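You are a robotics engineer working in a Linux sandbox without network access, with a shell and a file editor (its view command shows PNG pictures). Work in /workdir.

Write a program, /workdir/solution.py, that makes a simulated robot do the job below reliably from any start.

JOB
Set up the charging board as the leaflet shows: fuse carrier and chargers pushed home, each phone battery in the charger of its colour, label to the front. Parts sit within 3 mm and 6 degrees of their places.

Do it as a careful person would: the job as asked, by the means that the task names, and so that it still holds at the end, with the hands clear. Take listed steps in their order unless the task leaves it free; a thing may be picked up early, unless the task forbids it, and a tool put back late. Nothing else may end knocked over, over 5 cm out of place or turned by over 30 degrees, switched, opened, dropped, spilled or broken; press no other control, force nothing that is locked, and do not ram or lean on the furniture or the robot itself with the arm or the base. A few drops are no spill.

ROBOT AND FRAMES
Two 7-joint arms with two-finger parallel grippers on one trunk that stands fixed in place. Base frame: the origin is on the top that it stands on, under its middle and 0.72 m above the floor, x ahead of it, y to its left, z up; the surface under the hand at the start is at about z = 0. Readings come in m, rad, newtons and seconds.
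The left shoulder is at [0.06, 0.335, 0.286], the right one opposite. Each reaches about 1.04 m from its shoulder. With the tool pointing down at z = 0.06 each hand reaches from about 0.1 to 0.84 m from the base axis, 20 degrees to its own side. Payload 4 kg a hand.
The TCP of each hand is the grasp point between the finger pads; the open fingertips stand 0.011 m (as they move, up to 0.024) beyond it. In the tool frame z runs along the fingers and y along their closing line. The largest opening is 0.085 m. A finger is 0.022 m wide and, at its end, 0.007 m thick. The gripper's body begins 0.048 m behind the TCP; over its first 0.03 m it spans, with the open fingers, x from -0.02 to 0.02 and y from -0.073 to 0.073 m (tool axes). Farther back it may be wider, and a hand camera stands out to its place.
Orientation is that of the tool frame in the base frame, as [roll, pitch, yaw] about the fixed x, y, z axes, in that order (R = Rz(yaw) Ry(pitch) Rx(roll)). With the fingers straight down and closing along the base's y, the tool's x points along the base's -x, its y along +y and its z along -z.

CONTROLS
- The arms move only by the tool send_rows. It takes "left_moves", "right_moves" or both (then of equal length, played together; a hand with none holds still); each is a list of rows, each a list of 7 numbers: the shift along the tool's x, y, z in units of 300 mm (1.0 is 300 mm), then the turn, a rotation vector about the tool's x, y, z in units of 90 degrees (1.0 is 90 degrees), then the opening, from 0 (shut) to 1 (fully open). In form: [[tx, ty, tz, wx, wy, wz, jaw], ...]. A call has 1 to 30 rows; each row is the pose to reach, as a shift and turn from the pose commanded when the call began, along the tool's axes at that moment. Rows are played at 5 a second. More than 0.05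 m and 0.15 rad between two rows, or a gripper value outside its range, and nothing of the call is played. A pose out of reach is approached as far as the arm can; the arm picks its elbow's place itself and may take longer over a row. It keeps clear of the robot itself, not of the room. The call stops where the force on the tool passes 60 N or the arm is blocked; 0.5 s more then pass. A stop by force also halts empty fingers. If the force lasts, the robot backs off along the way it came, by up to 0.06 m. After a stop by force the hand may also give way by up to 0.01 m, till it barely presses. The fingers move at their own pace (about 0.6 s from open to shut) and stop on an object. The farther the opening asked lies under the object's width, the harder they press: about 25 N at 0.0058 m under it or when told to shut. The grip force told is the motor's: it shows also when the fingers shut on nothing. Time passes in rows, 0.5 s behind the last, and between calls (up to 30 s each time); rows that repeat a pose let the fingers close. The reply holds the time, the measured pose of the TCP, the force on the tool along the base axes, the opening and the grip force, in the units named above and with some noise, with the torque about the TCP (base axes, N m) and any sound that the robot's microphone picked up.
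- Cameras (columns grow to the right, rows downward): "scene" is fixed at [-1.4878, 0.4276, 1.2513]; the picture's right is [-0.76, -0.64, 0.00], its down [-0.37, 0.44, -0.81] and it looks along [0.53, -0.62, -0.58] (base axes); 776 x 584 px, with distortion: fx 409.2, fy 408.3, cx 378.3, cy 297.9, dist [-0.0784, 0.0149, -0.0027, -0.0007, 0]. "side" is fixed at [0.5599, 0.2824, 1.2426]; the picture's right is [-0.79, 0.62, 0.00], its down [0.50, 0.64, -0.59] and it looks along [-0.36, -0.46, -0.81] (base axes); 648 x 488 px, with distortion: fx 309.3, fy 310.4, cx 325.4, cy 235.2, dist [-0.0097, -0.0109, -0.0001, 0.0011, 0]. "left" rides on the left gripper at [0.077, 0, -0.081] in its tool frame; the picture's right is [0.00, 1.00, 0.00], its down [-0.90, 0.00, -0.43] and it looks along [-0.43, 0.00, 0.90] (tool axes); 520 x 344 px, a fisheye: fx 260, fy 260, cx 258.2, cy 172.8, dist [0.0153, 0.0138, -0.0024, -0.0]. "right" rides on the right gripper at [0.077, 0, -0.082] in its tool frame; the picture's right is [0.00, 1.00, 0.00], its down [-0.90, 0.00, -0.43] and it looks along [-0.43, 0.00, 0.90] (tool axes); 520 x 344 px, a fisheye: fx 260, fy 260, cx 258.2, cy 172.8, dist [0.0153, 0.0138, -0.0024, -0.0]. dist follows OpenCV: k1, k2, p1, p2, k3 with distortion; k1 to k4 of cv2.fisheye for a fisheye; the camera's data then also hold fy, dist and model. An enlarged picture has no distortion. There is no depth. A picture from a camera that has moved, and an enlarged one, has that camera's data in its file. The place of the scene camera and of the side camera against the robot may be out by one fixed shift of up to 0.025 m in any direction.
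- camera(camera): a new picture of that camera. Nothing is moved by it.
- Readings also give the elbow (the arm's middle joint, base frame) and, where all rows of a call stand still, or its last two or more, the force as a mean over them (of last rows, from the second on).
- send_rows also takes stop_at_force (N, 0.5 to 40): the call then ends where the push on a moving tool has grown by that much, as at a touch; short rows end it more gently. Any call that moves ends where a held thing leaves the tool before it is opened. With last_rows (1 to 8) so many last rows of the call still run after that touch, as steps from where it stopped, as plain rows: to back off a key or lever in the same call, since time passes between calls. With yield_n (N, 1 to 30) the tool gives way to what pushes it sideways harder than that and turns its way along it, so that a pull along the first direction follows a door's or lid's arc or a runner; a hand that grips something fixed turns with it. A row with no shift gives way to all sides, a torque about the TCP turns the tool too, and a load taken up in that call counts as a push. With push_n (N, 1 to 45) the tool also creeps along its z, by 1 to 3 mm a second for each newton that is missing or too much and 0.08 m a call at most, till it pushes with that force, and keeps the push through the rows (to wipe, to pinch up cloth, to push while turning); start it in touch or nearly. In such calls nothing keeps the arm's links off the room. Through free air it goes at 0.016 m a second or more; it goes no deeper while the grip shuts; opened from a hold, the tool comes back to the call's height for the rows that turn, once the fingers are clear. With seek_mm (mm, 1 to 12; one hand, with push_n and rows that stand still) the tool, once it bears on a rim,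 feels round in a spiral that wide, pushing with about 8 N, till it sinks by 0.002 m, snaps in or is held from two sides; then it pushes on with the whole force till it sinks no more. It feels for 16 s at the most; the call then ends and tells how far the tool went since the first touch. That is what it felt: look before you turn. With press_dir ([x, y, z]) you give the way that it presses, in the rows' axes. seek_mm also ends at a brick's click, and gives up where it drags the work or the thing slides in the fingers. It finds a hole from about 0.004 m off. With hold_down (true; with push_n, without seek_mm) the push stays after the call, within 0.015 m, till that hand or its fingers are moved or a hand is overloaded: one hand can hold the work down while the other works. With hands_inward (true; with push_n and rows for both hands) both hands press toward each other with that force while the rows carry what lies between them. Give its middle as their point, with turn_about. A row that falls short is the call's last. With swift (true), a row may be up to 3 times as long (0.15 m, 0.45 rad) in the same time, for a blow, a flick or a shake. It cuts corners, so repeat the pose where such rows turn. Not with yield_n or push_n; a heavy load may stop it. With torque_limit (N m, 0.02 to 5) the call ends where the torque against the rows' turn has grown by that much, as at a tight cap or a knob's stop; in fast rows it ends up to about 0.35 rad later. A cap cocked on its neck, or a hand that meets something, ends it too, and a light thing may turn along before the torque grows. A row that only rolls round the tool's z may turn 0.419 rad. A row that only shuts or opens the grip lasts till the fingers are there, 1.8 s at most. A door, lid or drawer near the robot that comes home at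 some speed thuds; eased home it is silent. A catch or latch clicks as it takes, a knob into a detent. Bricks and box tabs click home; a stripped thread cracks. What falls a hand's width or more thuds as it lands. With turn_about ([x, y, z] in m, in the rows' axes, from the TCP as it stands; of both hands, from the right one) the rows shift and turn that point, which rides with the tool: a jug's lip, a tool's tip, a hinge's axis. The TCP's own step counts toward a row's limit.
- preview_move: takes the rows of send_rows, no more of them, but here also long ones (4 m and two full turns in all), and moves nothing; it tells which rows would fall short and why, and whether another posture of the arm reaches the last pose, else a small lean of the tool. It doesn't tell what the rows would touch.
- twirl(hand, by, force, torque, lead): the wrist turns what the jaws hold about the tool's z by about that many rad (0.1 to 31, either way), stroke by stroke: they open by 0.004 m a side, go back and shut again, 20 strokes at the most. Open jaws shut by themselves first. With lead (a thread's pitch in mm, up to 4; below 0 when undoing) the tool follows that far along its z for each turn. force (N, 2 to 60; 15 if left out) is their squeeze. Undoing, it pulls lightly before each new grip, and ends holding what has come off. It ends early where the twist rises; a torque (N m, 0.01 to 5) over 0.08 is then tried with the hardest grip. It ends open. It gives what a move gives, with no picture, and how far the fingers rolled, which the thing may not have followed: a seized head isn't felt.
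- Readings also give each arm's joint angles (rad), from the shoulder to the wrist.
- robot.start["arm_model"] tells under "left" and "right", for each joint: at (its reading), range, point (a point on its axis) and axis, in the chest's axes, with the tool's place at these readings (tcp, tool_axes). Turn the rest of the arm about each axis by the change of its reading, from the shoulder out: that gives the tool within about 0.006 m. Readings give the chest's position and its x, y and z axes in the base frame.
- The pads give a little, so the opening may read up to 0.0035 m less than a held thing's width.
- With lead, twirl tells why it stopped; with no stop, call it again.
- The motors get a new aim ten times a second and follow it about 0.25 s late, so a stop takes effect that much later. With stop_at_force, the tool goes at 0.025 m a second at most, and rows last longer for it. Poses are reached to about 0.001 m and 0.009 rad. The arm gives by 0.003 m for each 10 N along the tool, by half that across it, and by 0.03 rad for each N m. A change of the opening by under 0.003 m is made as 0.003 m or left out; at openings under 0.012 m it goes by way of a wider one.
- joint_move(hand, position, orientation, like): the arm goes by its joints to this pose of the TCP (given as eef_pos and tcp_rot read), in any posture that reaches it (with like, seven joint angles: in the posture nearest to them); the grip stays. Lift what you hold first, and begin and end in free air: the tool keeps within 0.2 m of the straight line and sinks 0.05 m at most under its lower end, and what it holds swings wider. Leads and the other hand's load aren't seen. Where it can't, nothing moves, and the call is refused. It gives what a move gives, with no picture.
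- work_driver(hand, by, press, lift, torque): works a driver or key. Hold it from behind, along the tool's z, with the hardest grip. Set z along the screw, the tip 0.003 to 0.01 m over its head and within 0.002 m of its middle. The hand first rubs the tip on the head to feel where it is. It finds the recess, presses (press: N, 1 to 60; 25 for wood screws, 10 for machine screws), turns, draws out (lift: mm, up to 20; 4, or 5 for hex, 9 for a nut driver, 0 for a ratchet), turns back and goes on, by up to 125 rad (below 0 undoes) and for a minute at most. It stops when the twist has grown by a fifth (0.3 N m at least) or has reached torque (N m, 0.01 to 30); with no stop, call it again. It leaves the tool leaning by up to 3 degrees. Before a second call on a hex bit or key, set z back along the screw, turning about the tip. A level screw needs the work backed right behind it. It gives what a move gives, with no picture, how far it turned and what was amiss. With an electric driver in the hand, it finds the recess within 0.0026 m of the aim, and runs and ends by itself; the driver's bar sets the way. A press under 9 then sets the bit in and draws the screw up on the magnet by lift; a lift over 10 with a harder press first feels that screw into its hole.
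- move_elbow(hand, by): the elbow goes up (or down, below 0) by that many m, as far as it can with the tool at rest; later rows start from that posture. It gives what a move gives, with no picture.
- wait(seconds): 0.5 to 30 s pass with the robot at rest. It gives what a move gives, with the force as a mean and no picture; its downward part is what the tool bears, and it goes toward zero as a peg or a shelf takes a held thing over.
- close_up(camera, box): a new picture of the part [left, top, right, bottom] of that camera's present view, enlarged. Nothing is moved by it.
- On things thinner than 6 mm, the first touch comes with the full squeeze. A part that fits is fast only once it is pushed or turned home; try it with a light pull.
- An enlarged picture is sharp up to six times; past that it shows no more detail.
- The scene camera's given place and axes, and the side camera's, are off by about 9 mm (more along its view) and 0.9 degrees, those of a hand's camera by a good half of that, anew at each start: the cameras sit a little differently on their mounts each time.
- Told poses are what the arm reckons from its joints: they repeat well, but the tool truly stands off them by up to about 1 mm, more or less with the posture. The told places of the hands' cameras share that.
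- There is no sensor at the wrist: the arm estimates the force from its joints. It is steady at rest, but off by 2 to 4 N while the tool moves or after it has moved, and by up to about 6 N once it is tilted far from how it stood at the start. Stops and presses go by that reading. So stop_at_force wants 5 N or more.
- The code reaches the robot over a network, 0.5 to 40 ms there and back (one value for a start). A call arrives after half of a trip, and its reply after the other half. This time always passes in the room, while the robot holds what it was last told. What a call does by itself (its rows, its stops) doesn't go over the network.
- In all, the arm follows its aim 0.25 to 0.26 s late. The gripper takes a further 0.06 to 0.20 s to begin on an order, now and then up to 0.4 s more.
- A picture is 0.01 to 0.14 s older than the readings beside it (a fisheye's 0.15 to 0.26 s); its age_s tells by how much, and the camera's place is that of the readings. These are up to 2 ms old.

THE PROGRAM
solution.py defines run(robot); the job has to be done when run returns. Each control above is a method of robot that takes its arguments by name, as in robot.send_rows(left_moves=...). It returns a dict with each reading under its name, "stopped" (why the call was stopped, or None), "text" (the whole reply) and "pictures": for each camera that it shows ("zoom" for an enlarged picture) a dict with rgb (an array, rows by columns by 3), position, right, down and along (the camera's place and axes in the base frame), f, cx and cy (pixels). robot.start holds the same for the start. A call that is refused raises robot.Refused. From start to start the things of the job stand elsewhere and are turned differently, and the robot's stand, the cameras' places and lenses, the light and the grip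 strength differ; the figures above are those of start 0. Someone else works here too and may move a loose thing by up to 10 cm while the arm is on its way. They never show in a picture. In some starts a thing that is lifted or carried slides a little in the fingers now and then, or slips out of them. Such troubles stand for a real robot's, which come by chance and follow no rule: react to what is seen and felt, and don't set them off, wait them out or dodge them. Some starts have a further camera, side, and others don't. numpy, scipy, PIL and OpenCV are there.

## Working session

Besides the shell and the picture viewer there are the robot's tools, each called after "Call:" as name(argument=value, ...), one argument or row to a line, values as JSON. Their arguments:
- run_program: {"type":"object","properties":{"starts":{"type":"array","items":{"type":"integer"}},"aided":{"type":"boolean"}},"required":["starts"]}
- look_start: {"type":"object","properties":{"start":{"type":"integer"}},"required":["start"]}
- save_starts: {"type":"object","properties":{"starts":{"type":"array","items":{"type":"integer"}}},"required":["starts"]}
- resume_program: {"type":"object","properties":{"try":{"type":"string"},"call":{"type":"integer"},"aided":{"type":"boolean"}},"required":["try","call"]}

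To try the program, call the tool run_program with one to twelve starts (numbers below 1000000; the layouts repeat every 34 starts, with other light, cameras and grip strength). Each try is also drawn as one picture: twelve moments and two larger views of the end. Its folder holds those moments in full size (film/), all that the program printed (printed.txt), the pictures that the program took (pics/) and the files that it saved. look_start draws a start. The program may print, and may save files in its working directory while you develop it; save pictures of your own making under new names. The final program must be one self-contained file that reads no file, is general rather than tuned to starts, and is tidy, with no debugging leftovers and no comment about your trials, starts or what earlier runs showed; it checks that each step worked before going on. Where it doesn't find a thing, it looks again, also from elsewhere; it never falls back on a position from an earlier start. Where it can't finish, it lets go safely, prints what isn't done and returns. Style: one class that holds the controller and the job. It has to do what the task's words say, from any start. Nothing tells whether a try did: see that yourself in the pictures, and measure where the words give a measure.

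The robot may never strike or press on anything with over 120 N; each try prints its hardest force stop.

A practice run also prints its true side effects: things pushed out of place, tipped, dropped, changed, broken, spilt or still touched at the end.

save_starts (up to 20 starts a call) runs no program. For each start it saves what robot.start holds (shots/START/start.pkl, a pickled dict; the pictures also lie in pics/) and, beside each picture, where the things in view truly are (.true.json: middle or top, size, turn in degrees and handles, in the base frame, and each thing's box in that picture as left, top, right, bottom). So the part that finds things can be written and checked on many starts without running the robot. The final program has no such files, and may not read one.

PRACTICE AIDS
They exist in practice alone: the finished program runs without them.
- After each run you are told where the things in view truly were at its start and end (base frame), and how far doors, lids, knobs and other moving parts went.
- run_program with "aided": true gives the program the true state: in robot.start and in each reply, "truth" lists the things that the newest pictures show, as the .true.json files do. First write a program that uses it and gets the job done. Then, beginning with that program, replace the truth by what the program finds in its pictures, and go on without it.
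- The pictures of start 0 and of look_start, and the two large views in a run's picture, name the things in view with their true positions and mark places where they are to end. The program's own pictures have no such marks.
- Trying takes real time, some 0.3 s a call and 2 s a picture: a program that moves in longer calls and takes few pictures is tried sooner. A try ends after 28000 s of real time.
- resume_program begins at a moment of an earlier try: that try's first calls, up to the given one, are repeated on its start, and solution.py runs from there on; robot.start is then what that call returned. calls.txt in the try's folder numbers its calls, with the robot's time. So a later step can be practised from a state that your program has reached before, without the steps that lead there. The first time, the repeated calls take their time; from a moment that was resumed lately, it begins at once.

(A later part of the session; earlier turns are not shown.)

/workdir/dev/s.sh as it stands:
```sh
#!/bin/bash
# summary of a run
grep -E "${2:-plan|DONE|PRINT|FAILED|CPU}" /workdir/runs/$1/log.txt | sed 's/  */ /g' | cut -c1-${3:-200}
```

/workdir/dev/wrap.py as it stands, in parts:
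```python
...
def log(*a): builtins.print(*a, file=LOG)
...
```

Call:
run_program(
  starts=[11,9,31,15,26],
  aided=true,
)

```text
start 11: the program ran to its end; ended at 788 s after 676 calls; force stops 0; side effects: none; picture: runs/021_start11/film.png
truly, at the start (base frame, m): red phone battery middle [0.322, -0.351, 0.039], turned -90.0 degrees; yellow phone battery middle [0.322, -0.195, 0.039], turned -90.0 degrees; green phone battery middle [0.322, -0.403, 0.039], turned -90.0 degrees; blue phone battery middle [0.322, -0.247, 0.039], turned -90.0 degrees; orange phone battery middle [0.322, -0.299, 0.039], turned -90.0 degrees; fuse carrier middle [0.418, -0.356, 0.02], turned 151.0 degrees; red charger middle [0.322, 0.195, 0.044], turned -90.0 degrees; yellow charger middle [0.322, 0.055, 0.044], turned -90.0 degrees; green charger middle [0.322, 0.335, 0.044], turned -90.0 degrees; blue charger middle [0.322, 0.125, 0.044], turned -90.0 degrees; orange charger middle [0.322, 0.265, 0.044], turned -90.0 degrees; charging strip middle [0.458, -0.03, 0.037], turned -90.0 degrees; glue tube middle [0.63, 0.25, 0.042], turned -90.0 degrees; grey work mat middle [0.38, -0.03, 0.019], turned -90.0 degrees; charging leaflet middle [0.674, -0.037, 0.133], turned -89.0 degrees; paste jar middle [0.63, 0.34, 0.036], turned -90.0 degrees
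truly, at the end (base frame, m): red phone battery middle [0.469, 0.121, 0.111], turned -90.0 degrees; yellow phone battery middle [0.468, 0.055, 0.111], turned -90.0 degrees; green phone battery middle [0.468, -0.01, 0.111], turned -90.0 degrees; blue phone battery middle [0.468, -0.076, 0.111], turned -90.0 degrees; orange phone battery middle [0.468, -0.143, 0.111], turned -90.0 degrees; fuse carrier middle [0.46, -0.196, 0.061], turned -90.0 degrees; red charger middle [0.46, 0.122, 0.069], turned -90.0 degrees; yellow charger middle [0.46, 0.056, 0.069], turned -90.0 degrees; green charger middle [0.46, -0.01, 0.069], turned -90.0 degrees; blue charger middle [0.46, -0.076, 0.069], turned -90.0 degrees; orange charger middle [0.46, -0.142, 0.069], turned -90.0 degrees; blue cloth middle [0.273, 0.469, 0.021], its own corners [[0.346, 0.557, 0.001], [0.238, 0.537, 0.001], [0.216, 0.378, 0.001], [0.391, 0.474, 0.015]], 22% lying open; paste jar middle [0.63, 0.34, 0.036], turned -90.0 degrees; glue tube middle [0.63, 0.25, 0.042], turned -90.0 degrees; service tray middle [0.62, 0.56, 0.015], turned -90.0 degrees; contact spray can middle [0.735, 0.363, 0.062], turned -90.0 degrees
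The charging board is set up.

start 9: the program ran to its end; ended at 675 s after 626 calls; force stops 0; side effects: none; picture: runs/021_start9/film.png
truly, at the start (base frame, m): red phone battery middle [0.322, -0.351, 0.039], turned -90.0 degrees; yellow phone battery middle [0.322, -0.195, 0.039], turned -90.0 degrees; green phone battery middle [0.322, -0.403, 0.039], turned -90.0 degrees; blue phone battery middle [0.322, -0.247, 0.039], turned -90.0 degrees; orange phone battery middle [0.322, -0.299, 0.039], turned -90.0 degrees; fuse carrier middle [0.44, -0.36, 0.03], turned -90.0 degrees; red charger middle [0.322, 0.195, 0.044], turned -90.0 degrees; yellow charger middle [0.322, 0.055, 0.044], turned -90.0 degrees; green charger middle [0.322, 0.335, 0.044], turned -90.0 degrees; blue charger middle [0.322, 0.125, 0.044], turned -90.0 degrees; orange charger middle [0.322, 0.265, 0.044], turned -90.0 degrees; charging strip middle [0.458, -0.03, 0.037], turned -90.0 degrees; glue tube middle [0.63, 0.25, 0.042], turned -90.0 degrees; grey work mat middle [0.38, -0.03, 0.019], turned -90.0 degrees; charging leaflet middle [0.667, -0.034, 0.133], turned -89.0 degrees; paste jar middle [0.63, 0.34, 0.036], turned -90.0 degrees
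truly, at the end (base frame, m): red phone battery middle [0.468, 0.121, 0.111], turned -90.0 degrees; yellow phone battery middle [0.467, 0.056, 0.111], turned -90.0 degrees; green phone battery middle [0.468, -0.011, 0.111], turned -90.0 degrees; blue phone battery middle [0.468, -0.077, 0.111], turned -90.0 degrees; orange phone battery middle [0.468, -0.143, 0.111], turned -90.0 degrees; fuse carrier middle [0.46, -0.197, 0.061], turned -90.0 degrees; red charger middle [0.46, 0.121, 0.069], turned -90.0 degrees; yellow charger middle [0.46, 0.055, 0.069], turned -90.0 degrees; green charger middle [0.46, -0.011, 0.069], turned -90.0 degrees; blue charger middle [0.46, -0.077, 0.069], turned -90.0 degrees; orange charger middle [0.46, -0.143, 0.069], turned -90.0 degrees; blue cloth middle [0.273, 0.469, 0.021], its own corners [[0.346, 0.557, 0.001], [0.238, 0.537, 0.001], [0.216, 0.378, 0.001], [0.391, 0.474, 0.015]], 22% lying open; paste jar middle [0.63, 0.34, 0.036], turned -90.0 degrees; glue tube middle [0.63, 0.25, 0.042], turned -90.0 degrees; service tray middle [0.62, 0.56, 0.015], turned -90.0 degrees; contact spray can middle [0.735, 0.363, 0.062], turned -90.0 degrees
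The charging board is set up.

start 31: the program ran to its end; ended at 746 s after 663 calls; force stops 0; side effects: none; picture: runs/021_start31/film.png
truly, at the start (base frame, m): red phone battery middle [0.322, -0.351, 0.039], turned -90.0 degrees; yellow phone battery middle [0.322, -0.195, 0.039], turned -90.0 degrees; green phone battery middle [0.322, -0.403, 0.039], turned -90.0 degrees; blue phone battery middle [0.322, -0.247, 0.039], turned -90.0 degrees; orange phone battery middle [0.322, -0.299, 0.039], turned -90.0 degrees; fuse carrier middle [0.44, -0.36, 0.03], turned -90.0 degrees; red charger middle [0.322, 0.195, 0.044], turned -90.0 degrees; yellow charger middle [0.322, 0.055, 0.044], turned -90.0 degrees; green charger middle [0.322, 0.335, 0.044], turned -90.0 degrees; blue charger middle [0.322, 0.125, 0.044], turned -90.0 degrees; orange charger middle [0.322, 0.265, 0.044], turned -90.0 degrees; charging strip middle [0.458, -0.03, 0.037], turned -90.0 degrees; glue tube middle [0.63, 0.25, 0.042], turned -90.0 degrees; grey work mat middle [0.38, -0.03, 0.019], turned -90.0 degrees; charging leaflet middle [0.675, -0.03, 0.133], turned -90.0 degrees; paste jar middle [0.63, 0.34, 0.036], turned -90.0 degrees
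truly, at the end (base frame, m): red phone battery middle [0.465, 0.122, 0.111], turned -90.0 degrees; yellow phone battery middle [0.465, 0.056, 0.111], turned -90.0 degrees; green phone battery middle [0.465, -0.01, 0.111], turned -90.0 degrees; blue phone battery middle [0.466, -0.076, 0.111], turned -90.0 degrees; orange phone battery middle [0.466, -0.142, 0.111], turned -90.0 degrees; fuse carrier middle [0.459, -0.196, 0.061], turned -90.0 degrees; red charger middle [0.457, 0.122, 0.069], turned -90.0 degrees; yellow charger middle [0.457, 0.056, 0.069], turned -90.0 degrees; green charger middle [0.458, -0.01, 0.069], turned -90.0 degrees; blue charger middle [0.458, -0.076, 0.069], turned -90.0 degrees; orange charger middle [0.458, -0.142, 0.069], turned -90.0 degrees; blue cloth middle [0.273, 0.469, 0.021], its own corners [[0.346, 0.557, 0.001], [0.238, 0.537, 0.001], [0.216, 0.378, 0.001], [0.391, 0.474, 0.015]], 22% lying open; paste jar middle [0.63, 0.34, 0.036], turned -90.0 degrees; glue tube middle [0.63, 0.25, 0.042], turned -90.0 degrees; service tray middle [0.62, 0.56, 0.015], turned -90.0 degrees; contact spray can middle [0.735, 0.363, 0.062], turned -90.0 degrees
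red charger: it does not look seated; looking again
The charging board is set up.

start 15: the program ran to its end; ended at 869 s after 723 calls; force stops 0; side effects: none; picture: runs/021_start15/film.png
truly, at the start (base frame, m): red phone battery middle [0.322, -0.351, 0.039], turned -90.0 degrees; yellow phone battery middle [0.322, -0.195, 0.039], turned -90.0 degrees; green phone battery middle [0.322, -0.403, 0.039], turned -90.0 degrees; blue phone battery middle [0.322, -0.247, 0.039], turned -90.0 degrees; orange phone battery middle [0.322, -0.299, 0.039], turned -90.0 degrees; fuse carrier middle [0.427, -0.374, 0.02], turned -129.0 degrees; red charger middle [0.322, 0.195, 0.044], turned -90.0 degrees; yellow charger middle [0.31, 0.033, 0.044], turned 145.0 degrees; green charger middle [0.322, 0.335, 0.044], turned -90.0 degrees; blue charger middle [0.322, 0.125, 0.044], turned -90.0 degrees; orange charger middle [0.322, 0.265, 0.044], turned -90.0 degrees; charging strip middle [0.458, -0.03, 0.037], turned -90.0 degrees; grey work mat middle [0.38, -0.03, 0.019], turned -90.0 degrees; glue tube middle [0.63, 0.25, 0.042], turned -90.0 degrees; charging leaflet middle [0.675, -0.03, 0.133], turned -90.0 degrees; paste jar middle [0.63, 0.34, 0.036], turned -90.0 degrees
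truly, at the end (base frame, m): red phone battery middle [0.468, 0.122, 0.111], turned -90.0 degrees; yellow phone battery middle [0.468, 0.056, 0.111], turned -90.0 degrees; green phone battery middle [0.468, -0.01, 0.111], turned -90.0 degrees; blue phone battery middle [0.468, -0.076, 0.111], turned -90.0 degrees; orange phone battery middle [0.468, -0.142, 0.111], turned -90.0 degrees; fuse carrier middle [0.46, -0.196, 0.061], turned -90.0 degrees; red charger middle [0.46, 0.122, 0.069], turned -90.0 degrees; yellow charger middle [0.46, 0.056, 0.069], turned -90.0 degrees; green charger middle [0.46, -0.01, 0.069], turned -90.0 degrees; blue charger middle [0.46, -0.076, 0.069], turned -90.0 degrees; orange charger middle [0.46, -0.142, 0.069], turned -90.0 degrees; blue cloth middle [0.273, 0.469, 0.021], its own corners [[0.346, 0.557, 0.001], [0.238, 0.537, 0.001], [0.216, 0.378, 0.001], [0.391, 0.474, 0.015]], 22% lying open; paste jar middle [0.63, 0.34, 0.036], turned -90.0 degrees; glue tube middle [0.63, 0.25, 0.042], turned -90.0 degrees; service tray middle [0.62, 0.56, 0.015], turned -90.0 degrees; contact spray can middle [0.735, 0.363, 0.062], turned -90.0 degrees
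fuse carrier: the arm fell short (None); looking again
fuse carrier: the arm fell short (None); looking again
The charging board is set up.

start 26: the program ran to its end; ended at 666 s after 625 calls; force stops 0; side effects: none; picture: runs/021_start26/film.png
truly, at the start (base frame, m): red phone battery middle [0.322, -0.351, 0.039], turned -90.0 degrees; yellow phone battery middle [0.322, -0.195, 0.039], turned -90.0 degrees; green phone battery middle [0.322, -0.403, 0.039], turned -90.0 degrees; blue phone battery middle [0.322, -0.247, 0.039], turned -90.0 degrees; orange phone battery middle [0.322, -0.299, 0.039], turned -90.0 degrees; fuse carrier middle [0.44, -0.36, 0.03], turned -90.0 degrees; red charger middle [0.322, 0.195, 0.044], turned -90.0 degrees; yellow charger middle [0.322, 0.055, 0.044], turned -90.0 degrees; green charger middle [0.322, 0.335, 0.044], turned -90.0 degrees; blue charger middle [0.322, 0.125, 0.044], turned -90.0 degrees; orange charger middle [0.322, 0.265, 0.044], turned -90.0 degrees; charging strip middle [0.458, -0.03, 0.037], turned -90.0 degrees; grey work mat middle [0.38, -0.03, 0.019], turned -90.0 degrees; charging leaflet middle [0.675, -0.03, 0.133], turned -90.0 degrees; glue tube middle [0.63, 0.25, 0.042], turned -90.0 degrees
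truly, at the end (base frame, m): red phone battery middle [0.468, 0.121, 0.111], turned -90.0 degrees; yellow phone battery middle [0.468, 0.055, 0.111], turned -90.0 degrees; green phone battery middle [0.469, -0.01, 0.111], turned -90.0 degrees; blue phone battery middle [0.468, -0.076, 0.111], turned -90.0 degrees; orange phone battery middle [0.468, -0.142, 0.111], turned -90.0 degrees; fuse carrier middle [0.46, -0.197, 0.061], turned -90.0 degrees; red charger middle [0.46, 0.121, 0.069], turned -90.0 degrees; yellow charger middle [0.46, 0.055, 0.069], turned -90.0 degrees; green charger middle [0.46, -0.011, 0.069], turned -90.0 degrees; blue charger middle [0.46, -0.077, 0.069], turned -90.0 degrees; orange charger middle [0.46, -0.143, 0.069], turned -90.0 degrees; blue cloth middle [0.273, 0.469, 0.021], its own corners [[0.346, 0.557, 0.001], [0.238, 0.537, 0.001], [0.216, 0.378, 0.001], [0.391, 0.474, 0.015]], 22% lying open; paste jar middle [0.63, 0.34, 0.036], turned -90.0 degrees; glue tube middle [0.63, 0.25, 0.042], turned -90.0 degrees; service tray middle [0.62, 0.56, 0.015], turned -90.0 degrees; contact spray can middle [0.735, 0.363, 0.062], turned -90.0 degrees
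The charging board is set up.
```

```bash
cd /workdir; cat > dev/c.sh <<'EOF'
#!/bin/bash
# context before a pattern
grep -B${3:-8} -A${4:-0} -E "$2" /workdir/runs/$1/log.txt | grep -vE "inhand|snap 0|candidates" | sed 's/ q \[[^]]*\]//; s/  */ /g; s/stopped in row//; s/the force on the tool changed.*/force/; s/the . *tool went since the first touch//' | cut -c1-${5:-170}
EOF
chmod +x dev/c.sh; dev/c.sh 021_start31 "does not look" 34 45 | grep -vE "^ \.[0-9]+ [0-9.]+ [0-9]+ .*el0.[0-9]+ $|recognise"; echo; grep -B3 -A1 "FAILED" runs/021_start15/log.txt | sed 's/  */ /g' | cut -c1-170 | head -24; dev/s.sh 021_start15 "plan.*fuse"
```

```text
 remeasure 0.0s red charger True 0.80 [321.4 195.3 47.4][ 0. 0.5 -0. ] c[321.3 195.3 42.9] TRUE [322. 195. 44.] yaw 0.0 tilt 0
 .308 310.3 6 l [321. 195.2 65.3] F [-0.8, 0.4, 1.3] w54.0 el0.63 {'stop_at_force': 8} 
 pick 0.1s [-0.5 0. 18. ][180. 0. 180.]
 check_grip 0.1s grip [-0.5 0. 18. ][180. 0. 180.] c[460.3 123.3 151.6] TRUE [461. 123. 152.] yaw 0.0 tilt 1
 check_seat 0.0s True home [459.1 122.3 72.8][ 0. 0. -0.1]
 .316 321.0 10 l [458.9 122.5 105.5] F [0.4, -0.7, -4.7] w46.0 el0.59 {'stop_at_force': 8} [" 9 (left hand): force
 .317 338.1 1 l [455.6 122.3 100.4] F [10.1, 2.9, 6.4] w46.0 el0.60 {'push_n': 9, 'seek_mm': 4} ['the left tool went since the first touch: [-0.003, -0.0002, -0.0038]']
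 .318 340.2 8 l [455.5 122.5 96.5] F [8.4, 5.7, 28.3] w46.0 el0.60 {'push_n': 30} ['heard: snap']
 insert 0.2s 
 inspect 2.0s red charger True [455.9 122.3 72.7][-0.2 -0. 0.1] c[455.9 122.3 68.2] TRUE [457. 122. 69.] yaw 0.0 tilt 0
PRINT red charger: it does not look seated; looking again
 let_go 0.0s 
 inspect 2.6s yellow charger True [456.7 56.6 72.2][0.1 0.3 0.3] c[456.6 56.6 67.7] TRUE [457. 56. 69.] yaw 0.0 tilt 0
 check_strip 2.6s [459. -9.7 61.8][ 0. 0. -0.1]
 inspect 2.1s red charger True [456.2 122.5 72.5][-0.2 -0.3 0.3] c[456.2 122.5 68. ] TRUE [457. 122. 69.] yaw 0.0 tilt 0
 fit 9.5s DONE red charger offset [-2.9 0.2 -0.3][-0.2 -0.3 0.3] TRUE [457. 122. 69.] yaw 0.0 tilt 0
 inspect 1.9s orange charger True [321.6 265.2 47.7][ 0.2 0.5 -0.1] c[321.5 265.2 43.2] TRUE [322. 265. 44.] yaw 0.0 tilt 0
 plan 0.4s orange charger left cost 2.6 open 60.0 rest False grip [-0. 0. 24.5][180. 0. 180.] target [ 458.8 -141.7 72.8][ 0. 0. -0.1]
 remeasure 0.0s orange charger True 0.74 [321.7 265.3 47.5][0.1 0.2 0. ] c[321.7 265.3 43. ] TRUE [322. 265. 44.] yaw 0.0 tilt 0
 .359 379.9 5 l [321.3 264.7 71.6] F [-0.1, -2.1, 2.4] w60.0 el0.65 {'stop_at_force': 8} 
 pick 0.1s [-0.6 0. 24.3][180. 0. 180.]

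 pick 0.1s [18. 0. 21.2][180. 30. 0.]
 .259 277.2 4 r [291. -81.7 148.9] F [-1.5, -0.8, 1.0] w22.0 q [ 1.1 0.9 -0.9 2.5 1.4 1.7 3.1] el0.56 
 .260 278.4 4 r [290.3 -82.6 183.6] F [-1.0, 0.9, 1.0] w22.0 q [ 0.9 1. -1.3 2.5 1.3 2.1 3.1] el0.50 ['right hand out of reach, approached as far as the arm can: row 2 (r
 insert FAILED RuntimeError('the arm fell short (None)')
PRINT fuse carrier: the arm fell short (None); looking again
--
 let_go 0.0s 
 .267 287.9 2 r [291.2 -81. 132.4] F [-0.7, 0.9, 0.0] w36.0 q [ 1.1 0.9 -0.8 2.5 1.4 1.6 3. ] el0.54 
 .268 289.3 4 r [291.2 -82. 182.8] F [-1.5, -0.7, 1.1] w85.3 q [ 0.9 1. -1.3 2.5 1.3 2. 3.1] el0.50 ['right hand out of reach, approached as far as the arm can: row 2 (ro
 find_strip FAILED RuntimeError('the arm fell short (None)')
 check_strip FAILED RuntimeError('the arm fell short (None)')
PRINT fuse carrier: the arm fell short (None); looking again
 plan 11.4s fuse carrier right cost 19.2 open 35.8 rest True grip [20.9 0. 10.8][ 0. -90. 0.] target [309.9 -80. 20. ][ 0. -90. 0.]
 plan 0.4s fuse carrier right cost 16.1 open 35.8 rest False grip [18.4 0. 20.8][180. 30. 0.] target [ 460.3 -195.9 70.1][0. 0. 0.]
 plan 0.4s fuse carrier right cost 15.7 open 35.8 rest False grip [20.2 0. 15.6][180. -60. 180.] target [ 460.3 -195.9 70.1][ 0. 0. -90.]
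 plan 0.6s fuse carrier right cost 3.2 open 29.8 rest False grip [ 0. -0. 20.][180. 0. -90.] target [ 460.1 -195.9 70.1][0. 0. 0.]
```

```bash
cd /workdir; ls; ls dev; wc -l dev/main.py; sed -n 1,420p dev/main.py
```

```text
dev
lst.py
lst2.py
pics
runs
shots
solution.py
start0
aided0.py
ba0.py
ba1.py
base.py
build.sh
c.sh
cal.pkl
core0.py
data.py
e
ed.py
ex2.py
ex3.py
ex4.py
grid.py
ik0.py
main.py
main_v1.py
mont.py
off.py
poses.pkl
s.sh
t_bias.py
t_cal.py
t_cal2.py
t_dims.py
t_fit.py
t_fuse.py
t_rect.py
t_sur.py
t_x.py
v0.py
v1.py
wrap.py
1181 dev/main.py
"""Sets up the charging board: the fuse carrier, the chargers, then a phone battery in each charger.

Poses are 4 x 4 matrices in the base frame. A box is the matrix that maps the cube of corners
(+-1, +-1, +-1) onto it. With all in place, the frames of the strip and of the parts have x away
from the robot and z up. A step that did not work raises RuntimeError.
"""
from itertools import permutations, product
from types import SimpleNamespace

import cv2
import numpy as np
from numpy.linalg import inv, norm
from scipy.optimize import least_squares
from scipy.spatial import cKDTree
from scipy.spatial.transform import Rotation

MM = 0.001
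X, Y, Z = np.eye(3)
CUBE = np.array([[*corner, 1] for corner in product((-1, 1), repeat=3)]).T
NOTHING = np.empty((0, 4, 4))

# The robot.
SIDES = {'left': 1, 'right': -1}
DOWN = np.diag([-1.0, 1.0, -1.0])
OPEN = 85 * MM
UPPER_ARM, FOREARM, HAND = 0.4208, 0.3145, 0.3095
JOINT_LIMITS = np.array([3.054, 2.199, 3.054, 2.53, 3.054, 2.042, 3.054])

# The kit. The strip's frame lies on its top face, in the middle socket.
STEP_ORDER = ('yellow', 'red', 'orange', 'blue', 'green')
PAINTS = {'red': (0, 12, 0.45), 'orange': (24, 9, 0.66), 'yellow': (49, 11, 0.5),
          'green': (130, 30, 0.35), 'blue': (221, 18, 0.44)}  # hue, its spread, least saturation
PITCH = 66 * MM
STRIP_HEIGHT = 50 * MM
PIN_PLACES = ((-11.1, -11.1), (-11.1, 11.1), (11.1, 0))
HOLES = np.array([[x, y + 66 * k, 0] for k in range(-2, 3) for x, y in PIN_PLACES]
                 + [[0.3, -186, 0]]) * MM
SCREWS = np.array([[x, y, 0] for x in (-29.6, 30.4) for y in (-207, 167)]) * MM

# The job.
ATTEMPTS = 12
HEADROOM = 25 * MM
SURE, RECOGNISED, GLIMPSED = 0.5, 0.33, 0.25  # scores of a model's fit to pictures
DETOUR_COST, WORST_COST = 4, 40


# ------------------------------------------------------------------------------------ geometry

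def unit(vectors):
    return vectors / np.maximum(norm(vectors, axis=-1, keepdims=True), 1e-12)


def dot(first, second):
    return np.sum(first * second, axis=-1)


def ramp(value, low, high):
    return np.clip((value - low) / (high - low), 0, 1)


def turn(vector):
    return Rotation.from_rotvec(vector).as_matrix()


def turn_vector(pose):
    return Rotation.from_matrix(pose[..., :3, :3]).as_rotvec()


def frame(rotation=np.eye(3), place=(0, 0, 0)):
    pose = np.eye(4)
    pose[:3, :3], pose[:3, 3] = rotation, place
    return pose


def shifted(pose, shift):
    return frame(place=shift) @ pose


def nudged(pose, step):
    return pose @ frame(turn(step[3:]), step[:3])


def carry(pose, points):
    return np.asarray(points) @ pose[:3, :3].T + pose[:3, 3]


def apart(first, second):
    """Distance and angle between two poses."""
    return norm(first[:3, 3] - second[:3, 3]), norm(turn_vector(inv(first) @ second))


def twist(start, goal):
    """The part of the turn from start to goal that is about the tool's own axis."""
    *_, z, w = Rotation.from_matrix((inv(start) @ goal)[:3, :3]).as_quat(canonical=True)
    return 2 * np.arctan2(z, w)


def between(start, goal, stride=0.04):
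    """Poses up to the goal, a row apart."""
    swing, shift = turn_vector(inv(start) @ goal), goal[:3, 3] - start[:3, 3]
    count = int(max(norm(shift) / stride, norm(swing) / 0.12)) + 1
    return np.array([shifted(start @ frame(turn(swing * s)), shift * s)
                     for s in np.arange(1, count + 1) / count])


def box(centre, size):
    """A box from its centre and size in mm."""
    return frame(np.diag(size) * MM / 2, np.multiply(centre, MM))


def corners(boxes):
    return np.swapaxes(boxes[..., :3, :] @ CUBE, -1, -2)


def heights(boxes):
    return corners(boxes)[..., 2]


def gaps(first, second):
    """The gap between each box of one set and each of another, along their separating axes."""
    a, b = np.broadcast_arrays(first[:, None, :3], second[None, :, :3])
    edges = np.swapaxes(np.concatenate([a[..., :3], b[..., :3]], axis=-1), -1, -2)
    crossed = np.cross(edges[..., :3, None, :], edges[..., None, 3:, :])
    axes = unit(np.concatenate([edges, crossed.reshape(*a.shape[:2], 9, 3) + 1e-9], axis=-2))
    extent = np.abs(axes @ np.swapaxes(edges, -1, -2)).sum(axis=-1)
    return (np.abs(axes @ (a[..., 3:] - b[..., 3:]))[..., 0] - extent).max(axis=-1)


def entries(boxes, eye, points):
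    """The share of the way from the eye to each point at which each box is entered, or infinity."""
    inverse = inv(boxes)[:, :3]
    heading = inverse[..., :3] @ (points - eye).T + 1e-12
    middle, span = -(inverse @ np.r_[eye, 1])[..., None] / heading, 1 / np.abs(heading)
    enter, leave = (middle - span).max(axis=1), (middle + span).min(axis=1)
    return np.where((0 < enter) & (enter < leave), enter, np.inf).T


# --------------------------------------------------------------------------------- arm and hand

def posture(hand, tool):
    """Joint angles for tool poses, with the elbow up and a little out, and how awkward they are."""
    side, swivel = SIDES[hand], np.linspace(-0.55, 1.55, 15)[:, None]
    closing, fingers, place = (tool[..., None, :3, column] for column in (1, 2, 3))
    wrist = place - HAND * fingers - [0.06, 0.333 * side, 0.286]
    span, line = norm(wrist, axis=-1, keepdims=True), unit(wrist)
    along = (UPPER_ARM ** 2 - FOREARM ** 2 + span ** 2) / (2 * span)
    up = unit(Z - line[..., 2:] * line)
    outward = np.cos(swivel) * up + np.sin(swivel) * side * np.cross(up, line)
    elbow = along * line + np.sqrt(np.maximum(UPPER_ARM ** 2 - along ** 2, 1e-6)) * outward
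    upper, fore = unit(elbow), unit(wrist - elbow)
    hinges = [unit(np.cross(a, b)) for a, b in ((Z, upper), (upper, fore), (fore, fingers))]
    angles = [-side * np.arctan2(upper[..., 1], upper[..., 0])]
    links = (Z, upper, fore, fingers)
    for before, link, first, second in zip(links, links[1:], hinges, hinges[1:] + [-closing]):
        angles += [np.arccos(np.clip(dot(before, link), -1, 1)),
                   side * np.arctan2(dot(np.cross(first, second), link), dot(first, second))]
    angles = np.stack(angles, axis=-1)
    room = JOINT_LIMITS - np.abs(angles)
    cost = ((swivel[:, 0] - 0.35) ** 2 + 20 * np.sum(np.maximum(0, 0.3 - room) ** 2, axis=-1)
            + 30 * np.maximum(0, 0.5 - angles[..., 5]) ** 2 + 3 * ramp(span[..., 0], 0.68, 0.725))
    cost += 1000 * ((room.min(axis=-1) < 0.03) | (span[..., 0] > 0.725))
    best = np.argmin(cost, axis=-1)[..., None, None]
    return np.take_along_axis(angles, best, axis=-2)[..., 0, :], cost.min(axis=-1)


def strain(hand, tools):
    """The cost of working at these tool poses: by their lean, their heading and the arm's posture."""
    lean = np.arccos(np.clip(-tools[:, 2, 2], -1, 1))
    cost, usable = np.full(len(tools), np.inf), lean < 1.1
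    low = tools[usable]
    arm = np.maximum(posture(hand, low)[1], posture(hand, shifted(low, Z * 0.12))[1])
    cost[usable] = (lean[usable] / 0.55) ** 2 + 1.6 * (1 + low[:, 0, 0]) + arm / 2
    return cost


def fingertip(opening):
    """How far the fingertips stand beyond the grasp point."""
    return np.interp(opening / MM, [0, 22, 34, 46, 54, 85], [24, 24, 23, 21.5, 20, 11]) * MM


def gripper(opening, closed_to=None):
    """Boxes of the hand in the tool frame, with the fingertips as far out as they get on closing."""
    half, tip = opening / 2 / MM, fingertip(closed_to or opening) / MM
    blocks = [((69, 0, -120), (64, 60, 96)), ((-3, 0, -200), (90, 96, 236)),
              ((0, 0, -63), (40, 146, 30))]
    for side in (1, -1):
        blocks += [((0, side * (half + 3.5), tip - 19), (22, 7, 38)),
                   ((0, side * (half + 10), tip - 26), (14, 6.5, 40)),
                   ((0, side * (half + 13), tip - 58), (30, 26, 26))]
    return np.array([box(*block) for block in blocks])


# ------------------------------------------------------------------------------------ the parts

def kind_of_part(blocks, **facts):
    """A model from blocks (centre, size and edge radius in mm, whether in the part's colour)."""
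    edges = []
    for index, (centre, size, radius, _) in enumerate(blocks):
        core = np.array(size) / 2 - radius
        for along, a, b in ((X, Y, Z), (Y, Z, X), (Z, X, Y)):
            count = min(round(core @ along / 1.3), 10)
            for s, t, i in product((1, -1), (1, -1), range(count)):
                point = centre + core * (s * a + t * b + along * (2 * i + 1 - count) / count * 0.92)
                edges.append([*point * MM, *along, *s * a, *t * b, radius * MM, index])
    points, along, first, second, radius, owner = np.split(np.array(edges), [3, 6, 9, 12, 13], axis=1)
    return SimpleNamespace(
        boxes=np.array([box(centre, size) for centre, size, _, _ in blocks]),
        cores=np.array([box(centre, np.subtract(size, r / 2)) for centre, size, r, _ in blocks]),
        solid=np.array([box(centre, size) for centre, size, _, _ in blocks if min(size) > 1]),
        painted=np.array([block[3] for block in blocks]), points=points, along=along,
        faces=(first, second), radius=radius, owner=owner[:, 0].astype(int), **facts)


# bulk: size of its patch of colour; plain: its least score from close by; sunk: below this a stand
# may hide it; entry: this far short of home it has entered its seat; push: force that seats it;
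# headings: ways round that it enters.
FUSE = kind_of_part(
    [((0, 0, 0), (15.8, 21.8, 14), 1.5, True), ((0, 0, -16), (6, 6, 18), 2.9, False)],
    bulk=17 * MM, plain=0.2, sunk=7.5 * MM, entry=13 * MM, push=30, headings=8)
CHARGER = kind_of_part(
    [((0, 0, 0), (54, 46, 22), 3, True), ((8, 0, 18), (13.6, 41.9, 14), 0, True),
     ((8, 0, 23.6), (6.2, 34.4, 0.1), 0, True), ((11.1, 0, -22.5), (8, 4, 23), 0, False),
     ((-11.1, 11.1, -20), (4, 6.4, 18), 0, False), ((-11.1, -11.1, -20), (4, 6.4, 18), 0, False)],
    bulk=44 * MM, plain=0.45, sunk=12 * MM, entry=13 * MM, push=30, headings=1)
BATTERY = kind_of_part(
    [((0, 0, 0), (5.8, 34, 53), 1.2, True), ((-2.9, 0, 7.5), (0.1, 29.3, 31.6), 0, False)],
    bulk=36 * MM, plain=0.5, sunk=10 * MM, entry=8 * MM, push=10, headings=2)
LYING = [turn(axis * np.pi / 2) for axis in (Y, -Y, X, -X)]


def pinches(kind, pose):
    """Ways to pinch a part as it lies: tool pose and way out in its frame, width and cost."""
    found, patch = [], np.array(list(product(np.linspace(-0.96, 0.96, 25), repeat=2)))
    for block, closing in product(kind.solid, (X, -X, Y, -Y)):
        centre, half = block[:3, 3], np.diag(block)[:3]
        if half.min() < 2.5 * MM or abs(closing @ pose[2, :3]) > 0.7:
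            continue
        up = max((a for a in (X, Y, Z, -X, -Y, -Z) if a @ closing == 0), key=pose[2, :3].dot)
        across = np.cross(closing, up)
        thick, tall, broad = np.abs([closing, up, across]) @ half
        face = centre + patch @ [up * tall, across * broad]
        depths = np.unique(np.minimum(np.array([5, 8, 11, 14, 18, 23, 29]) * MM, 2 * tall + 2 * MM))
        for lean, depth, shift in product(np.radians(np.arange(-60, 61, 15)), depths,
                                          np.linspace(-0.9, 0.9, 7) * (broad + 5 * MM)):
            along = np.sin(lean) * across - np.cos(lean) * up
            rotation = np.c_[np.cross(closing, along), closing, along]
            tip = centre + up * (tall - depth + 11 * MM * abs(np.sin(lean))) + across * shift
            local = (face - tip) @ rotation
            touched = (np.abs(local[:, 0]) < 11 * MM) & (np.abs(local[:, 2] + 0.02) < 0.018)
            area = touched.mean() * 4 * tall * broad / MM ** 2
            if area > 10:
                off_axis = norm([*face[touched, :2].mean(axis=0), local[touched, 0].mean()])
                found.append(SimpleNamespace(
                    tool=frame(rotation, tip - along * fingertip(2 * thick)), up=up, width=2 * thick,
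                    cost=(250 / area) ** 0.6 + (off_axis / (10 * MM)) ** 2))
    return found


def crowding(pinch, openings, obstacles):
    """For each opening, the cost of the hand's nearness to obstacles given in the part's frame."""
    hands = pinch.tool @ np.array([gripper(opening, pinch.width) for opening in openings])
    hands = np.stack([hands, shifted(hands, pinch.up * 12 * MM)], axis=1).reshape(-1, 4, 4)
    room = gaps(hands, obstacles).reshape(len(openings), -1, len(obstacles)).min(axis=1)
    return np.sum(np.where(room > 0.8 * MM, (2.2 * MM / np.maximum(room, 1e-6)) ** 2, np.inf), axis=1)


# ------------------------------------------------------------------------------------- pictures

def project(view, points):
    local = carry(inv(view.eye), points)
    return local[..., :2] / np.maximum(local[..., 2:], 1e-3) * view.f + view.centre


def on_level(view, pixels, height):
    """Where the rays through these pixels meet a level plane."""
    flat = (np.reshape(pixels, (-1, 2)) - view.centre) / view.f
    rays = np.c_[flat, np.ones(len(flat))] @ view.eye[:3, :3].T
    return view.eye[:3, 3] + rays * (height - view.eye[2, 3]) / np.minimum(rays[:, 2:], -0.05)


def sample(view, layer, points):
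    """The values of a layer of a picture at a table of points."""
    pixels = project(view, points).astype(np.float32)
    return cv2.remap(layer, pixels, None, cv2.INTER_LINEAR, borderMode=cv2.BORDER_REPLICATE)


def in_sight(view, points, others=NOTHING):
    """Which points lie in the picture, hidden neither by the fingers nor by the other boxes."""
    eye, pixels = view.eye[:3, 3], project(view, points)
    free = entries(np.r_[view.fingers, others], eye, points).min(axis=1)
    inside = np.all((pixels > 4) & (pixels < np.array(view.rgb.shape[1::-1]) - 5), axis=1)
    return inside & (free > 1 - 3 * MM / norm(points - eye, axis=1))


def likeness(view, colour):
    """For each pixel, how well it shows this colour, from 0 to 1."""
    if colour not in view.layers:
        smooth = cv2.GaussianBlur(view.rgb, (0, 0), 0.8)
        hue, saturation, value = cv2.split(cv2.cvtColor(smooth, cv2.COLOR_RGB2HSV))
        if colour == 'black':
            small = cv2.resize(value * 255, None, fx=0.25, fy=0.25, interpolation=cv2.INTER_AREA)
            ground = cv2.medianBlur(small.astype(np.uint8), 2 * int(9 * MM * view.scale) + 3) / 255
            darkness = ramp(value / (cv2.resize(ground, value.shape[::-1]) + 0.01), 0.8, 0.55)
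            like = darkness * ramp(saturation, 0.6, 0.4)
        else:
            middle, spread, vivid = PAINTS[colour]
            like = (ramp(np.abs((hue - middle + 180) % 360 - 180), spread + 4, spread - 2)
                    * ramp(saturation, vivid - 0.12, vivid + 0.05) * ramp(value, 0.04, 0.1))
        view.layers[colour] = like.astype(np.float32)
    return view.layers[colour]


def dark_spots(view):
    """Pixels of small dark marks on a bright ground."""
    grey = cv2.GaussianBlur(view.rgb.mean(axis=2), (0, 0), 0.7)
    size = int(14 * MM * view.scale) | 1
    depth = 1 - grey / (cv2.morphologyEx(grey, cv2.MORPH_CLOSE, np.ones((size, size))) + 1e-3)
    _, labels, stats, _ = cv2.connectedComponentsWithStats((depth > 0.25).astype(np.uint8))
    spots = []
    for index, (left, top, wide, high, area) in enumerate(stats[1:], 1):
        border = min(left, top, grey.shape[1] - left - wide, grey.shape[0] - top - high)
        compact = area > 0.4 * wide * high and max(wide, high) < 4 * min(wide, high)
        if border > 2 and compact and 8 < area / (view.scale * MM) ** 2 < 160:
            window = np.s_[top - 2:top + high + 2, left - 2:left + wide + 2]
            near = cv2.dilate((labels[window] == index).astype(np.uint8), np.ones((5, 5))) > 0
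            weight = ramp(depth[window] / np.percentile(depth[window][near], 85), 0.3, 0.8) * near
            moments = cv2.moments(weight.astype(np.float32))
            spots.append(np.array([moments['m10'], moments['m01']]) / moments['m00']
                         + [left - 2, top - 2])
    return np.reshape(spots, (-1, 2))


def match_strip(view, height):
    """How many of the strip's holes and screws a picture shows, and the strip's pose by them."""
    seen = on_level(view, dark_spots(view), height) @ [1, 1j, 0]
    marks = np.r_[HOLES, SCREWS] @ [1, 1j, 0]
    a, b = np.nonzero(np.triu(np.abs(marks[:, None] - marks) > 0.15))
    factor = (seen[:, None, None] - seen[None, :, None]) / (marks[a] - marks[b])
    first, second, pair = np.nonzero(np.abs(np.abs(factor) - 1) < 0.12)
    if not len(first):
        return 0, None
    factor = factor[first, second, pair]
    origin = seen[first] - factor * marks[a[pair]]
    placed = origin[:, None] + factor[:, None] * marks
    miss, _ = cKDTree(np.c_[seen.real, seen.imag]).query(
        np.stack([placed.real, placed.imag], axis=-1), distance_upper_bound=4 * MM)
    votes = np.sum(1 - ramp(miss, 0, 4 * MM) ** 2, axis=1)
    best, eye = np.argmax(votes), view.eye[:3, 3]
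    place = eye + ([origin[best].real, origin[best].imag, height] - eye) / abs(factor[best])
    return votes[best], frame(turn(Z * np.angle(factor[best])), place)


def match_holes(view, strip, slack):
    """Holes of the strip and their pixels, all off their expected places by about the same shift."""
    spots = dark_spots(view)
    offset = carry(inv(strip), on_level(view, spots, strip[2, 3]))[:, None] - HOLES
    spot, hole = np.nonzero(norm(offset, axis=2) < slack)
    if len(spot):
        offset = offset[spot, hole]
        agree = 1 - ramp(norm(offset[:, None] - offset, axis=2), 0, slack / 4) ** 2
        keep = agree[np.argmax(agree.sum(axis=1) - norm(offset, axis=1) / slack)] > 0
        spot, hole = spot[keep], hole[keep]
    return HOLES[hole], spots[spot]


def adjust(views, strip):
    """The camera's error on its mount and the strip's pose that explain the holes in all pictures."""
    told, matches, step = [view.eye for view in views], [], np.zeros(10)

    def unpack(step):
        return nudged(np.eye(4), step[:6]), nudged(strip, np.r_[step[6:9], 0, 0, step[9]])

    def misses(step):
        (error, board), sways = unpack(step), step[10:].reshape(-1, 6)
        terms = [step[:6] / np.repeat([0.02, 0.04], 3), (sways / np.repeat([0.0008, 0.003], 3)).ravel()]
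        for view, eye, (holes, spots), sway in zip(views, told, matches, sways):
            view.eye = nudged(eye, sway) @ error
            terms.append((project(view, carry(board, holes)) - spots).ravel() / view.scale / (0.1 * MM))
        return np.concatenate(terms)

    for view in views:
        error, board = unpack(step)
        view.eye = view.eye @ error
        matches.append(match_holes(view, board, 22 * MM))
        step = least_squares(misses, np.r_[step, np.zeros(6)], loss='soft_l1', x_scale=MM, ftol=1e-3).x
    fit = least_squares(misses, step, loss='cauchy', x_scale=MM, f_scale=2, ftol=1e-4)
    if sum(len(holes) >= 3 for holes, _ in matches) < 6 or np.median(np.abs(fit.fun)) > 3:
        raise RuntimeError('the pictures of the strip do not agree')
    return unpack(fit.x)


def find_tube(views, floor):
    """Where two pictures agree on the bore of the fuse carrier's empty tube, or None."""
    first, second = (on_level(view, dark_spots(view), floor + 18 * MM)[:, :2] for view in views)
    return next((tuple((a + b) / 2) for a, b in product(first, second) if norm(a - b) < 2 * MM), None)


def read_row(view):
    """The colours of the evenly spaced chargers in the leaflet's drawing, left to right, or None."""
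    places, colours = [], []
    for colour in PAINTS:
        mask = cv2.morphologyEx(likeness(view, colour), cv2.MORPH_OPEN, np.ones((3, 3))) > 0.3
        mask = cv2.morphologyEx(mask.astype(np.uint8), cv2.MORPH_CLOSE, np.ones((5, 5)))
        _, _, stats, centres = cv2.connectedComponentsWithStats(mask)
        for area, centre in zip(stats[1:, 4] / (view.scale * MM) ** 2, centres[1:]):
            if 10 < area < 250:
                places.append(centre)
                colours.append(colour)
    row, least, places = None, 0.15, np.array(places)
    for left, right in permutations(places, 2):
        pitch = norm(right - left) / 4
        if (left - right)[0] > 3.5 * pitch and 6 * MM < pitch / view.scale < 25 * MM:
            miss = norm(np.linspace(left, right, 5)[:, None] - places, axis=2) / pitch
            found = [colours[index] for index in miss.argmin(axis=1)]
            if len(set(found)) == 5 and miss.min(axis=1).max() < least:
                row, least = found, miss.min(axis=1).max()
    return row


def outline(part, pose, view, others):
```

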